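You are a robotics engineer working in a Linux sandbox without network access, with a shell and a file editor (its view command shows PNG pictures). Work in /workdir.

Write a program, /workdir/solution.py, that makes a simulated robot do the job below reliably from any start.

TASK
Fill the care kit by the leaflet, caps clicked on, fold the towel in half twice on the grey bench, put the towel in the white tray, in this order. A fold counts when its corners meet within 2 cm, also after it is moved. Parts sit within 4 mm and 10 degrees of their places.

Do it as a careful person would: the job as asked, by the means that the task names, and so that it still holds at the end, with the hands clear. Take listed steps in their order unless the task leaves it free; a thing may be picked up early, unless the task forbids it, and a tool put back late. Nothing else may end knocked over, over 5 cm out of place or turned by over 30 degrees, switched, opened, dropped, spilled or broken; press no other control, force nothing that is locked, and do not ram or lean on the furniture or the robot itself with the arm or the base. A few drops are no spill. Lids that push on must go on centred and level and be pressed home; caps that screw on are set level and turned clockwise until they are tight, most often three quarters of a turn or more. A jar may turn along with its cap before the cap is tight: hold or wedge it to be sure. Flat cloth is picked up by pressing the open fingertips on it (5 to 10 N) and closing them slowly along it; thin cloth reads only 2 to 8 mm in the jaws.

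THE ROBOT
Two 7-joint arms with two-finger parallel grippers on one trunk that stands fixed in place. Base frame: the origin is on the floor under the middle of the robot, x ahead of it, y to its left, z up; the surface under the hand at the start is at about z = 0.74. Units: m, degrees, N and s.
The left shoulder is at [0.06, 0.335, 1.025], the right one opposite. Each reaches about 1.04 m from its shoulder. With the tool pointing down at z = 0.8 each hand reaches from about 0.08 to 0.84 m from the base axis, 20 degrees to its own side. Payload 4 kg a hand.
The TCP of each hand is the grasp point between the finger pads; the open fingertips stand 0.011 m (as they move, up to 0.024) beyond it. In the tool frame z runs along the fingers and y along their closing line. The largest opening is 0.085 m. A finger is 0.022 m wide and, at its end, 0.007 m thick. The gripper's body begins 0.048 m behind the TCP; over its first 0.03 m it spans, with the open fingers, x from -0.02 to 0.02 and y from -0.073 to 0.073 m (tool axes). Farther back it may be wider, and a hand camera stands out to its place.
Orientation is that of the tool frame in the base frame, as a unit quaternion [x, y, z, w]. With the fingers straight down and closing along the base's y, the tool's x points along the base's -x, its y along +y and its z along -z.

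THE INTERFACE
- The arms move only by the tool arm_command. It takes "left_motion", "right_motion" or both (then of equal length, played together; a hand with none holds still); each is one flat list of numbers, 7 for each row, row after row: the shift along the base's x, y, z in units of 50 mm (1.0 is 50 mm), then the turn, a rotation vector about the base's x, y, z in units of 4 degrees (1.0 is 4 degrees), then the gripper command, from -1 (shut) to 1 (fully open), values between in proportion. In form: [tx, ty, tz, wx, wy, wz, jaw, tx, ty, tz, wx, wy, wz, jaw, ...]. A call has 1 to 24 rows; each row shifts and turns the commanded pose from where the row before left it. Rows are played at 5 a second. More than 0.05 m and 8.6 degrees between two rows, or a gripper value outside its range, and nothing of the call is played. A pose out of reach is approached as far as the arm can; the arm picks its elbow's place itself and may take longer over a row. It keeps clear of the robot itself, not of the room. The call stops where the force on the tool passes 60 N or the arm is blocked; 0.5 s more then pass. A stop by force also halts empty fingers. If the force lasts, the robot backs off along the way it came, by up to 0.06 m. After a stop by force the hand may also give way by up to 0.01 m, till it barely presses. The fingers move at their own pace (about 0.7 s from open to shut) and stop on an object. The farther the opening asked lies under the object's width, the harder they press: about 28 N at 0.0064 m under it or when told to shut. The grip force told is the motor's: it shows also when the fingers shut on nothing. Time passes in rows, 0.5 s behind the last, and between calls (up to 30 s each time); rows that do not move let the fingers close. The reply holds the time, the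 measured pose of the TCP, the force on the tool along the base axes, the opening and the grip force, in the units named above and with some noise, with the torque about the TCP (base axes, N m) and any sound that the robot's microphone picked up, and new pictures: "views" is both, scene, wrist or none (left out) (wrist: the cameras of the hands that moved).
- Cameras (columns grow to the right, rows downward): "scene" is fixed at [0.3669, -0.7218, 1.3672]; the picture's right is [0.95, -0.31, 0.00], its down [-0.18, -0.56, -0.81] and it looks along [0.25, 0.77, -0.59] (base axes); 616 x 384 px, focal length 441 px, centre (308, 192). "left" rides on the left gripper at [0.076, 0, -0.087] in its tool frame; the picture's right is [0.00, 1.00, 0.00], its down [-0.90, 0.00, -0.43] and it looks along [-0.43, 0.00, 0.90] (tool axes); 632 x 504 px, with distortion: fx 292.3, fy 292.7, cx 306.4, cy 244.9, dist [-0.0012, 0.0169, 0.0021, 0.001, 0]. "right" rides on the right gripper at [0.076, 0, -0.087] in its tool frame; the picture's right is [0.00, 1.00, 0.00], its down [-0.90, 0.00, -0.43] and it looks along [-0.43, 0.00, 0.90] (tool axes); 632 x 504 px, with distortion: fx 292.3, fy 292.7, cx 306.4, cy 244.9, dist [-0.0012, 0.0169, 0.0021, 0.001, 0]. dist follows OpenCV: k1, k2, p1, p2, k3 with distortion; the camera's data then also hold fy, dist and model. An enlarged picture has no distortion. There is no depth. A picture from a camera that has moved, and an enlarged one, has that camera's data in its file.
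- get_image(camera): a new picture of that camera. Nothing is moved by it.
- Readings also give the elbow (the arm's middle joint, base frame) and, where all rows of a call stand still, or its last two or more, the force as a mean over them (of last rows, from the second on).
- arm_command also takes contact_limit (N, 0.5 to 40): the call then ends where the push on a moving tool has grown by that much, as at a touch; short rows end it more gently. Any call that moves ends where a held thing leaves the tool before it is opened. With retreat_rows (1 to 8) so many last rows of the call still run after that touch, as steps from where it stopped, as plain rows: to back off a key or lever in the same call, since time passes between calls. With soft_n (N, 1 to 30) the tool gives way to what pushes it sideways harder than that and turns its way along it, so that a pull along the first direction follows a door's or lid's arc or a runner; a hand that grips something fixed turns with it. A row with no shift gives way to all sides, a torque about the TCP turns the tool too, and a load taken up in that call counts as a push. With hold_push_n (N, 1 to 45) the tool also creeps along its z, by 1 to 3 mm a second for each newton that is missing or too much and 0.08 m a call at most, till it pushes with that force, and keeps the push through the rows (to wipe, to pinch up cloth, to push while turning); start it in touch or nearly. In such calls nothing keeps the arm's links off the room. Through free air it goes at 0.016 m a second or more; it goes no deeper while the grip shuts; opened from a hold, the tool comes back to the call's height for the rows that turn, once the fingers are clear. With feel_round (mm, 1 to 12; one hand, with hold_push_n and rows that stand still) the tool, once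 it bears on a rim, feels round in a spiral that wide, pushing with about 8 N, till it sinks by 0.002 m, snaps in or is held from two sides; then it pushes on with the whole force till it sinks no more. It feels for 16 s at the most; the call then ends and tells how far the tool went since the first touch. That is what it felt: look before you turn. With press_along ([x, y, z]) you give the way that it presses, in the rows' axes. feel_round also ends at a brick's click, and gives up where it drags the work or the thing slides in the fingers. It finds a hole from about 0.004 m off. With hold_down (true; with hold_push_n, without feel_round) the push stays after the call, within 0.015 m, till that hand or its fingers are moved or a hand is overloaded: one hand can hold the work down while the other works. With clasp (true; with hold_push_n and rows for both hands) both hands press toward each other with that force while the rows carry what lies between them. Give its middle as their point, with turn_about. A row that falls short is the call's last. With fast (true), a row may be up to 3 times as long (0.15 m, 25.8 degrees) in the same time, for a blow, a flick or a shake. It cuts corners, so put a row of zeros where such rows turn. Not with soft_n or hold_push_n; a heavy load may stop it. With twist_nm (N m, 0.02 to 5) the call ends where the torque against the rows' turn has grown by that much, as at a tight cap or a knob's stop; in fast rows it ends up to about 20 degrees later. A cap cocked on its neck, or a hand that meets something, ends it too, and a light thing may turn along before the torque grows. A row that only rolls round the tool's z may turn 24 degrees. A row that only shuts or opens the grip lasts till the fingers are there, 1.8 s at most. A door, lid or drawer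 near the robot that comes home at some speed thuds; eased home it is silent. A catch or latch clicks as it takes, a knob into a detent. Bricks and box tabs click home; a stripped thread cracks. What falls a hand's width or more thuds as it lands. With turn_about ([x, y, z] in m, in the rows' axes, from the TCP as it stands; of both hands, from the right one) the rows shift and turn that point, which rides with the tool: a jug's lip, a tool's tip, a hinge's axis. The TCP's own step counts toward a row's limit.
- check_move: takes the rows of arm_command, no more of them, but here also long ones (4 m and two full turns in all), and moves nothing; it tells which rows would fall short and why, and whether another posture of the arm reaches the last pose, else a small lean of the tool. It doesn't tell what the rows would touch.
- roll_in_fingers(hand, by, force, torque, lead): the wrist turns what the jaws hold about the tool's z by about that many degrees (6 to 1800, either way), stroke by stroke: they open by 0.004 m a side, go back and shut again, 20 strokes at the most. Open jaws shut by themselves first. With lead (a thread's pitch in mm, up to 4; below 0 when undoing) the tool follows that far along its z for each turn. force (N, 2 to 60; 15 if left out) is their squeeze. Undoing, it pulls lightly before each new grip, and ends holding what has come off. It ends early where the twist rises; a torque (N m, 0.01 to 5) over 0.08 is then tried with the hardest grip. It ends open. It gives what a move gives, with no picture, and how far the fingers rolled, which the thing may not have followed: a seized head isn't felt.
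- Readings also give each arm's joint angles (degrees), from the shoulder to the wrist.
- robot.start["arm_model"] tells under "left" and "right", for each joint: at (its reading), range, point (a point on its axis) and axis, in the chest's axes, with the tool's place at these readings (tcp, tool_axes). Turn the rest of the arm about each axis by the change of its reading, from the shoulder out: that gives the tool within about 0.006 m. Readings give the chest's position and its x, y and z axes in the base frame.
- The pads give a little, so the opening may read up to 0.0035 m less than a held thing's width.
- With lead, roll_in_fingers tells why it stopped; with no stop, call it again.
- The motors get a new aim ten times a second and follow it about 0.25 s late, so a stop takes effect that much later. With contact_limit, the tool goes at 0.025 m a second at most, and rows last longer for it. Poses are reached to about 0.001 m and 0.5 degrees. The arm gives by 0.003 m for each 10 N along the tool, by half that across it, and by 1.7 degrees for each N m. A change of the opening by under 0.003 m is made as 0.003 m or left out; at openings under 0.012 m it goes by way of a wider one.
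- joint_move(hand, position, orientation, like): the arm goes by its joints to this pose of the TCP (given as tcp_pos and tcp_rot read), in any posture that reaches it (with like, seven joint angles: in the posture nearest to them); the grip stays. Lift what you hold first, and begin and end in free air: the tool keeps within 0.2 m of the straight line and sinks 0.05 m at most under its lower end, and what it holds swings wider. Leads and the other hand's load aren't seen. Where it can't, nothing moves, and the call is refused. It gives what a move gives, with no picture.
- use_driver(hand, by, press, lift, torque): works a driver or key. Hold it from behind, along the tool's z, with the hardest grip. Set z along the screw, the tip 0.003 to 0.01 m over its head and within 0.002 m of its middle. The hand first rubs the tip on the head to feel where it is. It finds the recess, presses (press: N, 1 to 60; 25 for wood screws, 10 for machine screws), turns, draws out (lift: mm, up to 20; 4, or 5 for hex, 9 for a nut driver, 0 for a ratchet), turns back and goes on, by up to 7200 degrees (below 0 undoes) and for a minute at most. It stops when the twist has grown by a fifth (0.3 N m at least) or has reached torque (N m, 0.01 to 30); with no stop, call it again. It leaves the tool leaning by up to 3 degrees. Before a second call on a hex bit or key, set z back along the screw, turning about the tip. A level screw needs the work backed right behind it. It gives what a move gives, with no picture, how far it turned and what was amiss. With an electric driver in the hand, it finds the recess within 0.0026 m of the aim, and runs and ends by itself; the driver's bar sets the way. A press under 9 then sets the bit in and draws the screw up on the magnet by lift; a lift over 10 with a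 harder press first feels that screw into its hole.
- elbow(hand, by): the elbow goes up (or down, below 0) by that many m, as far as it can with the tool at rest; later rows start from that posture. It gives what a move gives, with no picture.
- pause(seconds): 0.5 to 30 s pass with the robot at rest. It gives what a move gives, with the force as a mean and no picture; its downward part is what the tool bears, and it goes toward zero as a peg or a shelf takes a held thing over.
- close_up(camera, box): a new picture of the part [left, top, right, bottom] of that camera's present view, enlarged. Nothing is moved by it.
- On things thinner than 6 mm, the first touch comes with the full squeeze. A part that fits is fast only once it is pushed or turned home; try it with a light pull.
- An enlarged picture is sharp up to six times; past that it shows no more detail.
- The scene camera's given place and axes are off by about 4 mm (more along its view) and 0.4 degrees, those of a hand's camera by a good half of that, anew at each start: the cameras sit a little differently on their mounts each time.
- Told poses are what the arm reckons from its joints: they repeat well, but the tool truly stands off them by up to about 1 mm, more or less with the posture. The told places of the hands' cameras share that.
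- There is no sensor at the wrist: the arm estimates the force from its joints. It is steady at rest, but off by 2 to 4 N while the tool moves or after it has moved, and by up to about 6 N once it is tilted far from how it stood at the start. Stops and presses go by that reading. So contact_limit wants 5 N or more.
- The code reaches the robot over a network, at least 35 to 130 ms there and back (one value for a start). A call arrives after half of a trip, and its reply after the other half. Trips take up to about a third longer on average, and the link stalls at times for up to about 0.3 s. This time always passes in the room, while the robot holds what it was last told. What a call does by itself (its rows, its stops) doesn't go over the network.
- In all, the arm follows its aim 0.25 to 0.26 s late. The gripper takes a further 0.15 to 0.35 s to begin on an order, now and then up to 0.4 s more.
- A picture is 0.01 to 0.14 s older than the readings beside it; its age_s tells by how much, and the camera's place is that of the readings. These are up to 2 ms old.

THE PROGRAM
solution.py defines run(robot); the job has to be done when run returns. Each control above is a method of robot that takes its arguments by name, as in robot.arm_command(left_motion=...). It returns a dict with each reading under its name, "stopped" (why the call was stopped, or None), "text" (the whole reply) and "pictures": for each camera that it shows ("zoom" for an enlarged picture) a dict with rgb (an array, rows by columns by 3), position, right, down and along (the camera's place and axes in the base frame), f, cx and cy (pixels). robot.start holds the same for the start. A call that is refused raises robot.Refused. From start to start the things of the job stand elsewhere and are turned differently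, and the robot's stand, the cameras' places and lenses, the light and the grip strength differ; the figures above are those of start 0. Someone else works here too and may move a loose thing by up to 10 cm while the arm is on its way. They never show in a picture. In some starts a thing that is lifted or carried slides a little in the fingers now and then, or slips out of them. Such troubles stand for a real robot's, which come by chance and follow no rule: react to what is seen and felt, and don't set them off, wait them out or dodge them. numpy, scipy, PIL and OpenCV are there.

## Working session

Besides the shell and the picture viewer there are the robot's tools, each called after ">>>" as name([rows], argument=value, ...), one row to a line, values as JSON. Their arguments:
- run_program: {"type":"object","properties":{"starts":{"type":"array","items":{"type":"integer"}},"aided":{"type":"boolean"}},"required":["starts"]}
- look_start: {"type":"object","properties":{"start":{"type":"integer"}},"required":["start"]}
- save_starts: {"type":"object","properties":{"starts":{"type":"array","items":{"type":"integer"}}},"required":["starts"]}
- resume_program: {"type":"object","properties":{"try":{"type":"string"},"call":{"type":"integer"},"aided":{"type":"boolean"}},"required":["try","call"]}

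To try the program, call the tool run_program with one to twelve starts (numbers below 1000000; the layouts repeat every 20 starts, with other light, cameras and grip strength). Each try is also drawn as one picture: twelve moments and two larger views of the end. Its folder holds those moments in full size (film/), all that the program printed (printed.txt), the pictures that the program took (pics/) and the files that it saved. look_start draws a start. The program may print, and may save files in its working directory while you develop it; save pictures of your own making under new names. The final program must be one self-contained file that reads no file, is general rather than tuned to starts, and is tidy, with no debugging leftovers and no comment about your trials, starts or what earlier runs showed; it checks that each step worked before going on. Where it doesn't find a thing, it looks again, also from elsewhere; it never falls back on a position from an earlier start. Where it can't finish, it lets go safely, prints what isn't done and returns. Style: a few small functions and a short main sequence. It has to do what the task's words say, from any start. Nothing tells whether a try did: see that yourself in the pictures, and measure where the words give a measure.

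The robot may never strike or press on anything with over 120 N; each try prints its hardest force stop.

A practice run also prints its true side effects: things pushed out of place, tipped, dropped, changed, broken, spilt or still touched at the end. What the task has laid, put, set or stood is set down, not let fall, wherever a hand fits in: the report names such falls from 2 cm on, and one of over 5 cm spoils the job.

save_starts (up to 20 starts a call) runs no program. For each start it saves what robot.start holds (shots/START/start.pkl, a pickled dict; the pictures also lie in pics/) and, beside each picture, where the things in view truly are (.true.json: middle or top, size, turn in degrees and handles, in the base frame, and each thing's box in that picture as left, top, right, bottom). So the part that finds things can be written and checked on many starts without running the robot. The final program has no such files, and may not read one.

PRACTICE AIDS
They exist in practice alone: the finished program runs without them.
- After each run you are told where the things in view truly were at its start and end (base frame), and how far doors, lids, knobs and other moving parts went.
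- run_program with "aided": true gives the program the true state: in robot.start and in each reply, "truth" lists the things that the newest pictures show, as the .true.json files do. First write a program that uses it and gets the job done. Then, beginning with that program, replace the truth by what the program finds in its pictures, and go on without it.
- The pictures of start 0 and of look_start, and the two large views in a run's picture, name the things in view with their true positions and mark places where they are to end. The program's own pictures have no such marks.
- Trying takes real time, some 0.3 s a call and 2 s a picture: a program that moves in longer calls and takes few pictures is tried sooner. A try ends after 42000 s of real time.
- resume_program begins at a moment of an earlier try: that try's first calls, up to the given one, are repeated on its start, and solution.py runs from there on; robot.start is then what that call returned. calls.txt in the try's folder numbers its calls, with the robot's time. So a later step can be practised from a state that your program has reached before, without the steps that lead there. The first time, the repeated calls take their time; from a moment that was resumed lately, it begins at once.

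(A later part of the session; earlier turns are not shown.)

```bash
cd /workdir && ls && wc -l src/*.py && cat exp_towel14.py | tail -120
```

```text
__pycache__
build.sh
cal011.pkl
dev.py
dr.py
exp_air.py
exp_face.py
exp_flap.py
exp_fold.py
exp_fold2.py
exp_grip.py
exp_kit1.py
exp_kit2.py
exp_lay.py
exp_pat.py
exp_reach.py
exp_reach2.py
exp_reach3.py
exp_reach4.py
exp_rel.py
exp_rel2.py
exp_towel1.py
exp_towel10.py
exp_towel11.py
exp_towel12.py
exp_towel13.py
exp_towel14.py
exp_towel2.py
exp_towel3.py
exp_towel4.py
exp_towel5.py
exp_towel6.py
exp_towel7.py
exp_towel8.py
exp_towel9.py
f2.py
f3.py
fake.py
j2.py
j3.py
jl.py
js.py
k10.py
k9.py
kd.py
kin.py
lib0.py
m1.py
m2.py
m3.py
m4.py
mont.py
old_a_base1.py
old_b_kit1.py
old_c_towel1.py
old_c_towel2.py
old_c_towel3.py
old_c_towel4.py
old_c_towel5.py
old_c_towel6.py
old_c_towel7.py
old_src10
old_src11
old_src12
old_src13
old_src14
old_src8
old_src9
pe.py
pics
pv.py
pv2.py
queue.txt
runs
shots
smoke_towel.py
sol.py
solution.py
src
start0
t1.py
t10.py
t11.py
t11b.py
t12.py
t13.py
t14.py
t15.py
t16.py
t17.py
t18.py
t19.py
t2.py
t20.py
t21.py
t22.py
t3.py
t4.py
t5.py
t6.py
t7.py
t8.py
t9.py
tl.py
tl2.py
trays.json
truth.py
v1.py
v2.py
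v3.py
v5.py
viz
vz.py
z1.py
z2.py
  383 src/a_base.py
  493 src/b_kit.py
  280 src/c_towel.py
  509 src/d_fold.py
   31 src/e_main.py
 1696 total
import sys; sys.path.insert(0,'/workdir')
import os, sol, dev, json, pickle, glob, copy
from sol import *
dev.install(sol)
CFG={}
def corners(self):
    t=dev.truth(self.arms.reply,'towel') or dev.PICS.get('truth')
    return np.array(t['own_corners'])
def nearest(self,p):
    c=corners(self); return c[np.linalg.norm(c-p,axis=1).argmin()]
def in_tool(p,c): return rotation(p).inv().apply(c-fingertip(p))
mm=lambda v:(np.asarray(v)*1000).round().astype(int).tolist()
# tag: (hand whose fingertips the scene camera enlarges or 'c' for the corners, hand cameras to take)
SHOTS={'lifted':(None,[]),'gripped':('left',[]),'FOLD1':(None,[]),'FOLD2':(None,[]),'look':(None,[]),'END':('c',[]),
       'laid':('right',[]),'off':('c',[]),'find':(None,[]),'arc':(None,[]),'arc2':('left',[]),'over':('left',[]),'offered':('left',['right'])}
def note(self,tag,value=None):
    arms=self.arms; c=corners(self); arms.mount['scene']=np.zeros(6); CFG['towel']=self
    if tag=='tip': return dev.log('   tip err',mm(value-nearest(self,value)))
    if tag.endswith(' off'):
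        p=arms.pose[tag.split()[0]]; d=np.linalg.norm(c-fingertip(p),axis=1)
        return dev.log('   ',tag,[mm(in_tool(p,k)) for k in c[d<max(0.1,d.min()+1e-6)]],'w',round(arms.width(tag.split()[0])*1000,1))
    if tag=='near':
        b=c[np.argsort(c[:,2])[:2]]; b=b[np.argsort(-b[:,1])]
        return dev.log('   near err',[(mm(value[h][0]-b[k,:2]),'z',mm(b[k,2]-0.74),'gap',mm(value[h][1])) for k,h in enumerate(HANDS)],mm(np.linalg.norm(value['left'][0]-value['right'][0])))
    if tag=='stack':
        return dev.log('   stack err',[mm(value-k[:2]) for k in c[np.argsort(c[:,1])[:2]]])
    dev.note(self,tag); tag=tag.split()[0]
    if tag=='look':
        CFG.setdefault('t0',arms.reply['t'])
        if arms.reply['t']-CFG['t0']>LIMIT: raise Failed('dev time limit')
    if tag not in SHOTS: return
    who,cams=SHOTS[tag]; pics={h:p for h,p in (arms.reply.get('pictures') or {}).items() if h in HANDS}; zoom={}
    if who:
        point=c.mean(axis=0) if who=='c' else fingertip(arms.pose[who])-0.04*UP
        zoom['scene']=arms.close_up('scene',arms.robot.start['pictures']['scene'],point,0.16)
    for h in cams:
        if h not in pics: pics[h]=arms.robot.get_image(camera=h)['pictures'][h]
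    n=len(glob.glob('snap_*.pkl'))
    pickle.dump(dict(tag=tag,t=arms.reply['t'],wide={h:remounted(p,arms.mount[h]) for h,p in pics.items()},zoom=zoom,corners=c,pose={h:p.copy() for h,p in arms.pose.items()}),open(f'snap_{n:02d}_{tag}.pkl','wb'))
Towel.note=note
# ---- pass 1 variants: along the outline, inset, to the left, bite, turn
PINCH={'F':(0,0.037,0.0,0.07,0),'A':(0,0.03,0.013,0.044,0),'G':(22,0.022,0.0,0.044,-90),'P':(50,0.022,0.0,0.044,-90)}
real_lay_out=Towel.lay_out
def lay_out(self,grip,hold):
    if CFG.get('passed'): return real_lay_out(self,grip,hold)
    CFG['passed']=True; arms=self.arms
    run,inset,side,bite,turn=PINCH[CFG['v'][0]]; t=copy.copy(grip.ends['left'])
    if run:
        t.place=CFG['points'][(t.index+run)%len(CFG['points'])]; t.inward=across(line_through(stretch_of(CFG['points'],t.index+run-12,24))[1])
    t.place=t.place-side*across(t.inward); grip.ends['left']=t; grip.inset={'left':inset,'right':0.026}
    centre,angle,hold.span,inward=grip.line(); plain=hold.poses; bites={'left':bite,'right':BITE}
    def poses(centre,angle,up,opening=0.0,tilt=(0.0,0.0)):
        p=plain(centre,angle,up,opening,tilt); w=bite if opening else 0.0
        if turn: p['left']=level_pose('left',hold.point('left',centre,angle),up,angle+180+turn,w,-heading(angle)*np.linalg.norm(tilt) if opening else tilt)
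        else: p['left']=touch_pose(hold.point('left',centre,angle),up,p['left'][3],p['left'][4:6],w)
        return p
    hold.poses=poses; ways={'left':-heading(angle) if turn else inward,'right':inward}
    above,near=self.approach(hold,centre,angle)
    arms.move(above,step=0.05)
    for hand in HANDS: arms.untwist(hand)
    arms.move(near,step=0.05,rest=1)
    p=self.press(hold.poses(centre,angle,PLY/2,BITE,inward*np.degrees(PLY/BITE)),PRESS); self.note('pressed')
    self.sweep(p,0.0,{h:np.round(rotation(q).apply([0.0,1.0,0.0])[:2]@ways[h]*0.7) for h,q in p.items()}); self.note('shut')
    a,b=[fingertip(arms.pose[h])[:2] for h in HANDS]; centre,angle,hold.span=(a+b)/2,bearing(a-b),np.linalg.norm(a-b)-0.008
    self.carry(hold.poses(centre,angle,0.04),speed=0.02)
    self.carry(*self.raised(hold,centre,angle),speed=0.04)
    self.comb(hold)
    self.glide(hold.hanging(arms.pose['left'][0]+0.02,self.spot[1],0.005),rest=1)
    self.let_go(HANDS,0.06)
Towel.lay_out=lay_out
real_ranked=sol.ranked
def ranked(points,found,combed):
    CFG['points']=points; return real_ranked(points,found,combed)
sol.ranked=ranked
END=PEEL[-4:]
WAYS={'p':PEEL,
      'a':tuple(((1-heading(t)[0])/2,0.0,0.014+0.1*heading(t)[1],np.clip(90-t,-40,FLAT),0.0) for t in range(15,106,15))+END,
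      'l':((0.04,0,0.03,40,0),(0.12,0,0.04,0,0),(0.25,0,0.042,-35,0),(0.45,0.005,0.042,-40,0),(0.63,0.01,0.042,-40,0),(0.8,0.015,0.038,-40,0),(0.95,0.015,0.03,-40,0))+END[2:]}
real_second=Towel.second_fold
Towel.second_fold=lambda self:real_second(self,WAYS[CFG['v'][1]])
def fill(self): dev.log('VARIANT',CFG['v'])
Kit.fill=fill
Kit.locate_tray=lambda self:np.array([CFG['towel'].front+0.24,CFG['towel'].left-0.23,0.0])
real_lay_in=Towel.lay_in
def lay_in(self,tray):
    real_lay_in(self,tray); arms=self.arms; c=from_frame(tray,POCKET)
    arms.go('right',within_reach('right',changed(arms.pose['right'],z=BENCH_Z+0.17)))
    arms.go('right',within_reach('right',view_pose('right',at_height(c,BENCH_Z),0.3,arms.pose['right'][3],0,20)),rest=1,views='wrist')
    self.note('END'); dev.log('in tray',mm(to_frame(tray,corners(self))-POCKET))
Towel.lay_in=lay_in
def run(robot):
    s=dev.start_no(); dev.watch(robot,None); dev.count_pics(robot); CFG.clear(); k=STARTS.index(s) if s in STARTS else s
    CFG.update(v='FAGP'[k%4]+'pal'[k%3])
    sol.run(robot)
LIMIT=75
STARTS=[180,181,182,183,184,189,193,194,195,196,197,199]
```

```bash
cd /workdir && cat src/d_fold.py
```

```text
class Pinches:
    """Both hands upright on a line of the towel. The line's angle is the bearing from the right hand to the left."""
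    length = TOWEL_SIDE - BITE

    def __init__(self, centre, angle, span, end_centre):
        self.span, self.turn, self.room = span, {}, 0.155
        for hand in HANDS:
            ends = [(a, easy_yaw(hand, self.point(hand, c, a))) for c, a in ((centre, angle), (end_centre, 90))]
            twist = {turn: max(abs(a + turn - easy) for a, easy in ends) for turn in range(-360, 541, 180)}
            outward = [turn for turn in twist if (turn % 360 == 180) == (hand == "left") and twist[turn] < 140]
            turn = min(outward or twist, key=twist.get)
            self.turn[hand] = min([turn + skew for skew in (0, 15, -15, 30, -30, 45, -45)], key=lambda t: max(
                18, np.linalg.norm(level_pose(hand, self.point(hand, centre, angle), 0.0, angle + t, BITE)[4:6])))
            self.room = self.room if outward else 0.22

    def point(self, hand, centre, angle):
        return centre + SIDE[hand] * self.span / 2 * heading(angle)

    def poses(self, centre, angle, up, opening=0.0, tilt=(0.0, 0.0)):
        """The hands lean apart as they need room."""
        apart = np.clip((self.room - self.span) * 160, 0, 18)
        return {h: level_pose(h, self.point(h, centre, angle), up, angle + turn, opening,
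                              tilt - SIDE[h] * apart * heading(angle + turn) * np.sign(heading(turn)[0]))
                for h, turn in self.turn.items()}

    def hanging(self, x, y, up):
        return self.poses(np.array([x, y - 0.4 * max(0.26 - self.span, 0.0)]), 90, up, tilt=X * np.clip((x - 0.26) * 200, -20, 0))


class Faces:
    """Both hands on the corners of an edge, which they hold from the sides by its faces."""
    length = TOWEL_SIDE - AHEAD
    span = TOWEL_SIDE - 2 * DEPTH - 0.012

    def poses(self, centre, angle, up, turned):
        """The hands roll, so that the towel leaves them ahead (turned 0), downward (1) or backward (2)."""
        tilt = TILT + np.interp(turned, [0.0, 1.0, 1.5], [0, 10, -5])
        return {h: easy_face_pose(h, centre + SIDE[h] * self.span / 2 * heading(angle), up, angle - 90, tilt, 80 * turned, 8 * turned)
                for h in HANDS}

    def hanging(self, x, y, up):
        return self.poses(np.array([x, y]), 90, up, 1.0)


def laying_way(centre, angle):
    """Poses of the right hand, which holds the folded towel by its corners, from over a place till it lies there."""
    diagonal = heading(angle + 45)
    end = Corner("right", centre - 0.1 * diagonal, angle).point(*STACK_GRIP)
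    way = [easy_face_pose("right", end + 0.158 * along * diagonal, 0.017 + 0.147 * rise, angle + 45 * turned, 48 - 3 * turned, 90 * turned)
           for along, rise, turned in ((1.0, 1.8, 1.0), (1.0, 1.0, 1.0), (0.7, 0.8, 0.85), (0.4, 0.58, 0.55), (0.15, 0.3, 0.2), (0.0, 0.0, 0.0))]
    return [{"right": p} for p in way]


class Towel:
    def __init__(self, arms):
        self.arms = arms
        self.front = self.left = self.spot = None

    # ------------------------------------------------------------ looking

    def view(self, target, distance, yaw, lean=9.0, off_axis=16.5, outward=None, **others):
        """The left hand's picture of a place on the bench."""
        p = within_reach("left", view_pose("left", at_height(target, BENCH_Z), distance, yaw, lean, off_axis), outward)
        self.arms.move({"left": p, **others}, step=0.05, rest=1, views="wrist")
        return self.arms.seen("left")

    def survey_bench(self):
        """Measure the bench's front and left edges, and the left camera's mounting."""
        for target, yaw in (((0.42, 0.28), 270), ((0.35, 0.25), 180), ((0.45, 0.5), 270), ((0.45, 0.1), 270)):
            pictures = [self.view(target, 0.52, yaw)]
            guess = find_bench(pictures[0])
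            if guess is None:
                continue
            pictures += [self.view(guess[:2] + place, 0.26, yaw, 0, 20, X)
                         for place, yaw in (((0.14, -0.05), 270), ((0.07, -0.1), 180), ((0.14, -0.06), 90))]
            corner, mount, share = fit_edges(bench_edges, [dict(p, rgb=p["rgb"][..., 2:].repeat(3, axis=2)) for p in pictures],
                                             guess, np.zeros(6), 0.012)
            print("bench", corner.round(4).tolist(), (mount * 1000).round(1), round(share, 2))
            if share > 0.6:
                self.arms.mount["left"] = mount
                self.front, self.left = from_frame(corner, [0.0, -0.15])[0], from_frame(corner, [0.12, 0.0])[1]
                self.spot = np.array([np.clip(0.36, self.front + 0.035, self.front + 0.085) + TOWEL_SIDE / 2, self.left - 0.17])
                return
        raise Failed("the bench's edges were not found")

    def park(self, y):
        """The right hand's waiting pose. A twisted arm is lifted and brought there at once."""
        arms, p = self.arms, pose([0.48, y, BENCH_Z + 0.28], 205)
        if arms.twisted("right"):
            here = arms.pose["right"]
            arms.go("right", within_reach("right", changed(here, -0.04 * np.r_[Y, 0.0], z=max(here[2], BENCH_Z + 0.22), opening=OPEN)), step=0.05)
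            arms.untwist("right", p)
        return p

    def shape(self, picture, centre, half):
        """Outline and area of the towel round a place. Beyond the bench's edges, the floor is of a warm colour too."""
        plan = Plan(centre, half, 0.001, BENCH_Z + 0.003)
        on_bench = (plan.points[..., 0] > self.front + 0.003) & (plan.points[..., 1] < self.left - 0.003)
        return outline(plan, plan.draw(picture, warmth(picture)) > np.where(on_bench, 0.45, 0.85))

    def shape_below(self, place):
        """The towel's outline round a place, seen from straight above."""
        yaw = 90 if self.arms.pose["left"][3] < 150 else 270
        points = self.shape(self.view(place, 0.24, yaw, 0, 20, X), place, 0.17)[0]
        self.note("find")
        if points is None:
            raise Spoilt("the towel is not where it should be")
        return points

    def look(self, centre, room=0.0):
        """Outline and area of the towel, seen from above."""
        yaw = min((180, 270), key=lambda y: abs(y - self.arms.pose["left"][3]))
        picture = self.view(centre, 0.45, yaw, right=self.park(min(centre[1] - 0.38, -0.25) - room))
        self.arms.untwist("right")
        return self.shape(picture, centre, 0.35)

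    def locate(self):
        """The towel's outline and area from right above it. It is looked for where it is laid out, then round about."""
        for place in self.spot + [(0.0, -0.02), (0.0, -0.25), (0.2, 0.0), (-0.15, 0.0)]:
            points, area = self.look(place)
            if area > 0.004:
                middle = points.mean(axis=0)
                return self.look(middle) if np.linalg.norm(middle - place) > 0.08 else (points, area)
        raise Failed("the towel was not found on the bench")

    def find(self, corner, reach):
        """The corner as it is seen from straight above."""
        tip = tip_near(self.shape_below(corner.point(0.02, 0.02)), corner.place, heading(corner.angle - SIDE[corner.hand] * 45), reach)
        if tip is None:
            raise Spoilt("a corner is not where it should be")
        return Corner(corner.hand, tip.place, wrap(bearing(tip.inward) + SIDE[corner.hand] * 45))

    # ------------------------------------------------------------ handling cloth

    def sweep(self, poses, opening, sides):
        """Work the fingers slowly to an opening while one fingertip of each hand keeps its place."""
        paths, steps = {}, int(max(abs(opening - p[6]) for p in poses.values()) / 0.007) + 1
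        for h, p in poses.items():
            gaps = p[6] + np.clip(np.arange(-1, steps + 2) / steps, 0, 1) * (opening - p[6])
            sway = 0.0006 * rotation(p).apply([1.0, 0.0, 0.0])
            paths[h] = [changed(opened(p, gaps[k], sides[h]), sway * (k % 2), opening=gaps[k + 1]) for k in range(steps + 2)]
        if self.arms.play(paths):
            self.arms.move({h: path[-1] for h, path in paths.items()}, rest=2)

    def press(self, poses, force):
        """Set the fingertips down. Returns the poses in which they press with that force."""
        arms = self.arms
        arms.move({h: changed(p, 0.025 * UP) for h, p in poses.items()}, step=0.025, rest=2)
        free = {h: arms.force(h)[2] for h in poses}
        poses = {h: changed(p, -(0.001 + 0.0003 * force) * UP) for h, p in poses.items()}
        arms.move({h: changed(p, 0.012 * UP) for h, p in poses.items()}, poses, step=0.02, rest=2)
        return {h: changed(p, np.clip((arms.force(h)[2] - free[h] - force) * 0.0003, -0.003, 0.006) * UP) for h, p in poses.items()}

    def glide(self, *goals, speed=0.02, rest=0, **options):
        """Move through the goals with a gentle start and stop, so that the towel does not swing."""
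        hands = list(goals[0])
        nodes = np.array([[self.arms.pose[h] for h in hands]] + [[goal[h] for h in hands] for goal in goals])
        spans = np.abs(np.diff(nodes, axis=0))
        cost = np.maximum(np.linalg.norm(spans[..., :3], axis=-1) / speed,
                          (spans[..., 3] + np.linalg.norm(spans[..., 4:6], axis=-1)) / 8).max(axis=1)
        run = np.r_[0, np.cumsum(cost + 1e-6)]
        pace = np.r_[np.convolve(np.ones(int(np.ceil(run[-1]))), np.ones(4) / 4), np.zeros(rest)]
        reached = np.cumsum(pace) / pace.sum() * run[-1]
        return self.arms.play({h: [np.array([np.interp(r, run, column) for column in nodes[:, k].T]) for r in reached]
                               for k, h in enumerate(hands)}, **options)

    def gripping(self, hand):
        return self.arms.pose[hand][6] == 0.0 and self.arms.width(hand) > 0.0005

    def carry(self, *goals, **options):
        """Glide with the towel in every hand that moves."""
        why = self.glide(*goals, **options)
        if why or not all(map(self.gripping, goals[0])):
            raise Spoilt(why or "the towel is not in the fingers")

    def let_go(self, hands, opening):
        """Open the fingers, draw them back and go up."""
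        arms = self.arms
        arms.move({h: changed(arms.pose[h], opening=opening) for h in hands}, rest=1)
        back = {h: changed(arms.pose[h], -0.05 * rotation(arms.pose[h]).apply(UP)) for h in hands}
        arms.move(back, {h: within_reach(h, changed(p, 0.05 * UP)) for h, p in back.items()}, step=0.025)

    def withdraw(self, uppers, way=0.035, rise=0.003):
        """Lift the upper fingers, which are on these sides, and draw the lower ones out from under the towel."""
        arms = self.arms
        self.sweep({h: arms.pose[h] for h in uppers}, 0.018, {h: -side for h, side in uppers.items()})
        back = {h: within_reach(h, changed(arms.pose[h], at_height(-way * unit(arms.pose[h][4:6]), rise))) for h in uppers}
        arms.move(back, step=0.012)
        arms.move({h: within_reach(h, changed(p, 0.08 * UP)) for h, p in back.items()}, rest=1)
        self.note("off")

    def put_down(self):
        """Let go of the towel, in the middle of the free part of the bench if the hands hold it up, and go up."""
        arms = self.arms
        shut = [h for h in HANDS if arms.pose[h][6] == 0.0]
        ends = [fingertip(arms.pose[h]) for h in shut if self.gripping(h)]
        if any(end[2] > BENCH_Z + 0.04 for end in ends):
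            middle = np.mean(ends, axis=0)
            shift = at_height(self.spot - middle[:2], 0.0)
            self.glide(*[{h: within_reach(h, changed(arms.pose[h], step)) for h in shut} for step in (
                0.04 * UP, shift - 0.06 * np.r_[X, 0.0] + 0.04 * UP, shift + np.r_[0.06 * X, BENCH_Z + 0.05 - middle[2]])], speed=0.03)
        if shut:
            self.let_go(shut, 0.05)

    def push(self, stops, force):
        """Set the left hand's open fingertips on the towel and take it through the stops, each a dict of poses by hand."""
        arms, start = self.arms, stops[0]["left"]
        arms.go("left", changed(start, 0.1 * UP), step=0.05)
        arms.untwist("left")
        sunk = self.press({"left": start}, force)["left"][:3] - start[:3]
        self.glide(*[dict(stop, left=changed(stop["left"], sunk)) for stop in stops], speed=0.015)
        arms.go("left", changed(stops[-1]["left"], 0.02 * UP), changed(stops[-1]["left"], 0.08 * UP), step=0.03)
        self.note("slid")

    def at_edge(self, x, out, up, opening, tilt=FLAT):
        """The left hand, held nearly flat, with the end of its lower pad so far out from the bench's left edge."""
        return face_pose("left", np.array([x, self.left + out]), up, 0.0, opening, tilt)

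    def take_left(self, x, layers):
        """Wedge the left hand's lower finger under what droops over the left edge, and shut. If what it gets is not
        as thick as so many layers, it lets go again. Returns whether it holds them."""
        arms, clear = self.arms, [self.at_edge(x, out, up, 0.078, tilt) for out, up, tilt in CLEAR_OF_EDGE]
        arms.go("left", *clear, step=0.04)
        arms.go("left", *[self.at_edge(x, LIP + out, up, 0.078, tilt) for out, up, tilt in WEDGE], step=0.012, rest=1)
        self.note("under")
        self.sweep({"left": arms.pose["left"]}, 0.0, {"left": -1.0})
        arms.go("left", arms.pose["left"], rest=1)
        self.note("gripped")
        if THICKNESS[layers][0] < arms.width("left") < THICKNESS[layers][1]:
            return True
        self.sweep({"left": arms.pose["left"]}, 0.03, {"left": -1.0})
        arms.go("left", *clear[::-1], step=0.025)
        return False

    def take_over_edge(self, corner, layers, follow=None):
        """Pull a corner out over the bench's left edge and take all its layers by their faces.
        A right hand that holds the towel follows by the pose that follow gives. Returns the corner's place."""
        ahead, out, angle = EDGE_GRIPS[layers]
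        end = Corner("left", np.array([max(corner.place[0], 0.31, self.front + 0.05), self.left + out]), angle)
        for _ in range(3):
            stops = [{"left": pad_pose(c, layers)} for c in (corner, end)]
            if follow:
                stops[0]["right"], stops[1]["right"] = self.arms.pose["right"], follow(end)
            self.push(stops, 6.0)
            points = self.shape_below(end.point(0.02, 0.035))
            x = (points[np.abs(points[:, 1] - self.left + 0.012) < 0.012, 0] - (out + 0.024) * heading(angle)[1]).min(initial=end.place[0])
            y = points[np.abs(points[:, 0] - x - 0.035) < 0.035, 1].max(initial=-9.0)
            print("   edge", round(x - end.place[0], 3), "overhang", round(y - self.left, 3))
            if y < self.left - 0.08 or abs(x - end.place[0]) > 0.05:
                break
            if -0.016 < y - end.place[1] < 0.013 and self.take_left(x + ahead, layers):
                return np.array([x, end.place[1]])
            corner = Corner("left", np.array([x, y + 0.006]), angle)
        raise Spoilt("the left hand did not get the towel's edge")

    def take_right(self, corner):
        """The left hand pinches the right side edge up. The right hand looks at the corner that then hangs free
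        from two sides, and shuts on it."""
        arms, yaw = self.arms, 270 + corner.angle
        pinch = touch_pose(corner.point(0.07 + BITE / 2, 0.028), PLY, yaw, (0.0, 0.0), BITE)
        lifted = touch_pose(corner.point(0.065, 0.028), 0.095, yaw, -35 * heading(corner.angle + 90), 0.0)
        tip = at_height(corner.point(0.03, -0.017), BENCH_Z + 0.035)

        def round_tip(back, *shifts):
            p = face_pose("right", tip, 0.0, corner.angle, 0.0, 55, -65, back)
            return [changed(p, tip + rotation(p).apply(np.add([AHEAD, 0.0, DEPTH], shift)) - fingertip(p), opening=0.07) for shift in shifts]

        wait, *views = eased("right", lambda back: round_tip(back, (0.03, 0.0, -0.13), (-0.01, 0.025, -0.07), (-0.01, -0.025, -0.07)))
        arms.move({"left": changed(pinch, 0.08 * UP), "right": wait}, step=0.05)
        self.sweep(self.press({"left": pinch}, PRESS), 0.0, {"left": -1.0})
        self.carry({"left": lifted})
        pictures, pixels = [], []
        for view in views:
            arms.go("right", view, step=0.025, rest=2, views="wrist")
            self.note("flank")
            wide = arms.seen("right")
            pictures.append(arms.close_up("right", wide, tip, 0.055))
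            pixels.append(lowest_point(pictures[-1], bench_colour(wide), tip, 0.05))
        expected, (tip, miss) = tip, triangulate(pictures, pixels, tip)
        print("   flank", ((tip - expected) * 1000).round().tolist(), round(miss * 1000, 1))
        self.note("tip", tip)
        if miss > 0.004 or np.linalg.norm(tip - expected) > 0.05 or tip[2] < BENCH_Z + 0.01:
            raise Spoilt("no corner hangs from the left hand")
        before, grip = eased("right", lambda back: round_tip(back, (0.0, 0.0, -0.05), (0.0, 0.0, 0.0)))
        arms.go("right", before, grip, step=0.015, rest=1, contact_limit=15)
        arms.go("right", changed(grip, opening=0.0), rest=1)
        self.note("rightgrip")
        self.let_go(["left"], 0.04)
        self.carry({"right": easy_face_pose("right", corner.point(AHEAD - 0.01, DEPTH + 0.01), 0.022, corner.angle)})

    # ------------------------------------------------------------ spreading

    def raised(self, hold, centre, angle):
        """The way up from two pinches to where the towel hangs free."""
        top = np.array([self.front + 0.08, self.spot[1]])
        return [hold.poses(centre + share * (top - centre), angle + share * (90 - angle), up)
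                for share, up in ((0.3, 0.16), (0.65, 0.26))] + [hold.hanging(*top, hold.length + 0.047)]

    def approach(self, hold, centre, angle):
        """The way to just above two pinches."""
        poses = hold.poses(centre, angle, 0.1, BITE)
        return {h: within_reach(h, changed(p, at_height(0.03 * SIDE[h] * heading(angle), 0.08))) for h, p in poses.items()}, poses

    def choose_grip(self, options, skip):
        """The best pair of tips that the hands can take and lay out, after skipping so many."""
        usable = []
        for worth, grip in options[:12]:
            centre, angle, span, _ = grip.line()
            hold = Pinches(centre, angle, span, self.spot)
            ok = self.arms.reaches(*self.approach(hold, centre, angle), hold.poses(centre, angle, 0.0, BITE), *self.raised(hold, centre, angle))
            print("option", round(worth, 2), (centre * 1000).round().tolist(), round(angle), round(span, 3), hold.turn, ok)
            usable += [(grip, hold)] * ok
            if len(usable) > skip:
                break
        if not usable:
            raise Failed("the towel shows no edge that the hands can take")
        return usable[-1]

    def comb(self, hold):
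        """Pull the hanging towel taut between the hands, and draw it onto the bench over the front edge."""
        arms, y, top = self.arms, self.spot[1], hold.length + 0.047
        self.note("lifted")
        before = hold.span - np.linalg.norm(fingertip(arms.pose["left"]) - fingertip(arms.pose["right"]))
        hold.span += 0.12
        arms.move(hold.hanging(self.front + 0.08, y, top), step=0.005, contact_limit=5)
        hold.span = before + np.linalg.norm(fingertip(arms.pose["left"]) - fingertip(arms.pose["right"])) - 0.005
        print("span", round(hold.span, 3))
        self.carry(hold.hanging(self.front + 0.06, y, top))
        self.carry(*[hold.hanging(self.front + x, y, up) for x, up in ((-0.035, top - 0.02), (-0.035, top - 0.11), (0.12, 0.09))],
                   hold.hanging(self.spot[0] - TOWEL_SIDE / 2 + hold.length - 0.015, y, 0.055), rest=1)
        self.note("drawn")

    def lay_out(self, grip, hold):
        """Pinch the towel up by two tips, comb it and let go. The inner fingers keep their place as they shut."""
        arms = self.arms
        above, near = self.approach(hold, *grip.line()[:2])
        arms.move(above, step=0.05)
        for hand in HANDS:
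            arms.untwist(hand)
        arms.move(near, step=0.05, rest=2, views="wrist")
        grip.ends = {h: t.quality > 0.1 and tip_near(self.shape(arms.seen(h), t.place, 0.16)[0], t.place, t.inward, 0.015) or t
                     for h, t in grip.ends.items()}
        centre, angle, hold.span, inward = grip.line()
        poses = self.press(hold.poses(centre, angle, PLY / 2, BITE, inward * np.degrees(PLY / BITE)), PRESS)
        self.note("pressed")
        self.sweep(poses, 0.0, {h: np.round(rotation(p).apply([0.0, 1.0, 0.0])[:2] @ inward * 0.7) for h, p in poses.items()})
        self.note("shut")
        hold.span -= 0.008
        self.carry(hold.poses(centre + inward * BITE / 2, angle, 0.04), speed=0.02)
        self.carry(*self.raised(hold, centre, angle), speed=0.04)
        self.comb(hold)
        self.glide(hold.hanging(arms.pose["left"][0] + 0.02, self.spot[1], 0.005), rest=1)
        self.let_go(HANDS, 0.06)

    def spread(self):
        """Lay the towel out till its near corners are clean. Returns them."""
        best, stalled, combed = 0.0, 0, False
        for _ in range(4):
            points, area = self.locate()
            self.note(f"look area {area:.4f}")
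            best, stalled = max(best, area), 0 if area > best + 0.003 or area > 0.078 else stalled + 1
            found = [t for t in tips(points) if t.place[0] > self.front + 0.003 and t.place[1] < self.left - 0.003]
            print([((t.place * 1000).round().tolist(), round(t.angle), round(float(t.quality), 2)) for t in found if t.angle < 125])
            corners = near_corners(points, found)
            if corners and area > 0.052:
                return corners
            try:
                self.lay_out(*self.choose_grip(ranked(points, found, combed), stalled // 2 % 2))
                combed = True
            except Spoilt as trouble:
                print("SPOILT", trouble)
                self.put_down()
                combed = False
        raise Failed("the towel could not be spread out")

    # ------------------------------------------------------------ folding

    def take_edge(self, left, right):
        """Take the near corners by their faces, the right one first, and lift the towel."""
        arms, hold = self.arms, Faces()
        self.take_right(self.find(right, 0.03))
        self.note("right off")
        self.take_over_edge(self.find(left, 0.1), 1, lambda end: easy_face_pose("right", end.point(AHEAD, 0.262), 0.022, 0.0))
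        self.note("left off")
        ends = [fingertip(arms.pose[h])[:2] for h in HANDS]
        centre, angle, top = np.mean(ends, axis=0), bearing(ends[0] - ends[1]), np.array([self.front + 0.08, self.spot[1]])
        self.carry({h: changed(arms.pose[h], 0.015 * UP) for h in HANDS}, hold.poses(centre, angle, 0.04, 0.0))
        self.note("held")
        self.carry(*[hold.poses(centre + share * (top - centre), angle + share * (90 - angle), up, turned)
                     for share, up, turned in ((0.3, 0.16, 0.8), (1.0, hold.length + 0.047, 1.0))], speed=0.04)
        return hold

    def first_fold(self, hold, again=False):
        """Draw the towel onto the bench and lay its far edge, which the hands hold, onto the near one. If its corners
        are not clean, it is laid back. The hands stop short by what the corners creep on when they are let go."""
        arms, radius = self.arms, TOWEL_SIDE / 2 - AHEAD
        self.comb(hold)
        near = {h: fingertip(arms.pose[h])[:2] + (0.045 - hold.length) * X + SIDE[h] * 0.02 * Y for h in HANDS}
        uneven = (hold.span + 0.005 + 2 * DEPTH - TOWEL_SIDE) / 2

        def arc(turn):
            left, right = near["left"] + [0.013, 0.004], near["right"] + [-0.012, 0.004]
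            along, ahead = unit(left - right), AHEAD + radius * (1 + heading(turn)[0])
            return hold.poses((left + right) / 2 - ahead * across(along) + uneven * along, bearing(along),
                              0.011 + 0.7 * radius * heading(turn)[1], np.interp(turn, [8, 45, 75, 170], [1.5, 1.0, 1.0, 0.0]))

        for turns, reach in (((45, 60, 75, 90, 105), 0.09), ((120, 140), 0.04)):
            self.carry(*map(arc, turns), rest=1, views="wrist")
            self.note("arc")
            seen = {h: outermost(self.shape(arms.seen(h), near[h], 0.16)[0], Corner(h, near[h], 0.0), reach) for h in HANDS}
            near = {h: place for h, (place, _) in seen.items()}
            self.note("near", seen)
        if max(gap for _, gap in seen.values()) > 0.013 or not 0.272 < np.linalg.norm(near["left"] - near["right"]) < 0.31 \
                or abs(uneven) > 0.008 or again:
            self.carry(*map(arc, (120, 90, 60, 45, 25, 8)), speed=0.03)
            raise Spoilt("the corners are not clean")
        self.carry(arc(155), arc(168), arc(180), speed=0.012, rest=1)
        self.note("landed")
        self.withdraw(SIDE)

    def second_fold(self, way=PEEL):
        """Pull the left end over the bench's edge, grip it and lay it onto the right end. Returns the corners there.
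        It lands a little too far back and is drawn forward, which pulls its free part straight."""
        arms = self.arms
        points, area = self.look(self.spot - 0.075 * X, 0.3)
        corners = quad(points)
        self.note("FOLD1")
        print("quad", (corners * 1000).round().tolist(), np.round(cv2.minAreaRect((points * 1000).astype(np.float32))[1]), round(area, 4))
        angle = bearing(corners[0] - corners[1]) - 90
        end = self.take_over_edge(Corner("left", self.find(Corner("left", corners[0], angle), 0.03).place, angle), 2)
        self.note("left off")
        start, near = fingertip(arms.pose["left"])[:2], end - TOWEL_SIDE * Y + 0.012 * Y

        def over(share, aside, up, tilt, skew):
            angle = bearing(end - near) - 90
            goal = Corner("right", near, angle).point(start[0] - end[0] - 0.002, end[1] - start[1] + 0.008)
            return {"left": face_pose("left", start + share * (goal - start) + aside * X, up, share * angle + skew, 0.0, tilt)}

        self.carry(*[over(*node) for node in way[:-4]], rest=1, views="wrist")
        self.note("arc2")
        seen = tip_near(self.shape(arms.seen("left"), near, 0.16)[0], near, unit(X + Y), 0.06)
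        near = seen.place if seen else near
        self.note("stack", near)
        self.carry(*[over(*node) for node in way[-4:]], speed=0.015, rest=1)
        self.note("over")
        self.withdraw({"left": -1.0})
        return Corner("right", near, bearing(end - near) - 90)

    # ------------------------------------------------------------ stowing

    def pick_folded(self, corners):
        """Turn the folded towel's open side out over the left edge, and take it with the left hand. Returns the corners' place."""
        corners = self.find(corners, 0.04)
        self.note("FOLD2")
        return self.take_over_edge(Corner("left", corners.place, corners.angle + 90), 4)

    def hand_over(self, place):
        """Lift the folded towel, whose corners lie at a place beside the left hand's fingers, and pass them to the right hand."""
        arms, angle = self.arms, EDGE_GRIPS[4][2]
        self.note("left off")
        start, top = fingertip(arms.pose["left"])[:2], np.array([max(0.4, self.front + 0.12), self.left - 0.22])
        self.carry(*[{"left": face_pose("left", start + share * (top - start), up, 0.0, 0.0, tilt, roll)} for share, up, tilt, roll in (
            (0.0, 0.02, FLAT, 0), (0.1, 0.08, 60, 20), (0.35, 0.19, 45, 70), (1.0, 0.29, TILT + angle, 90))], speed=0.03)
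        tips = fingertip(arms.pose["left"]) + rotation(arms.pose["left"]).apply([place[0] - start[0], 0.0, start[1] - place[1]])
        self.note("tip", tips)
        grip = face_pose("right", top, 0.29, 0.0, 0.0, TILT, 90)
        grip = changed(grip, tips + rotation(grip).apply([STACK_GRIP[0], 0.0, STACK_GRIP[1]]) - fingertip(grip))
        arms.go("right", changed(grip, rotation(grip).apply(-0.07 * UP), opening=0.07), step=0.05)
        self.note("offered")
        arms.go("right", changed(grip, opening=0.07), step=0.02, rest=1)
        arms.go("right", grip, rest=1)
        self.note("right off")
        if arms.width("right") < THICKNESS[4][0]:
            self.let_go(["right"], 0.07)
            raise Spoilt("the right hand did not get all layers")
        self.let_go(["left"], 0.03)
        arms.go("left", changed(arms.pose["left"], 0.12 * np.r_[Y, 0.0]))
        self.note("passed")

    def lay_in(self, tray):
        """Lay the towel that hangs in the right hand into the tray's empty part, the hand clear of the foam's side."""
        arms, centre = self.arms, from_frame(tray, POCKET)
        easy = easy_yaw("right", centre)
        ways = [laying_way(centre, easy - 157 + wrap(tray[2] + side - easy + 157)) for side in (0, 90, -90)]

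        def strain(way):
            poses = [goal["right"] for goal in way]
            return max(abs(stretch("right", p) - 0.48) for p in poses) + max(abs(p[3] - easy) for p in poses) / 1500

        print("ways", [round(strain(way), 2) for way in ways])
        way = next((way for way in sorted(ways, key=strain) if arms.reaches(*way) or print("   way", arms.checked[:300])), None)
        if way is None:
            raise Spoilt("the tray is out of reach")
        self.carry(way[0], speed=0.03, rest=2)
        self.note("overtray")
        self.carry(*way[1:], speed=0.018, rest=1)
        self.note("laid")
        self.withdraw({"right": -1.0}, 0.045, 0.01)
        self.pat(changed(way[-1]["right"], rotation(way[-1]["right"]).apply([-0.007, 0.0, -0.021])))

    def pat(self, p):
        """Press the corners flat with the right hand's shut fingers."""
        p = changed(p, (BENCH_Z + 0.016 - fingertip(p)[2]) * UP)
        self.arms.go("right", changed(p, 0.05 * UP))
        self.press({"right": p}, 5.0)
        self.arms.go("right", changed(p, 0.02 * UP), within_reach("right", changed(p, 0.1 * UP)), step=0.03)
        self.note("patted")
```

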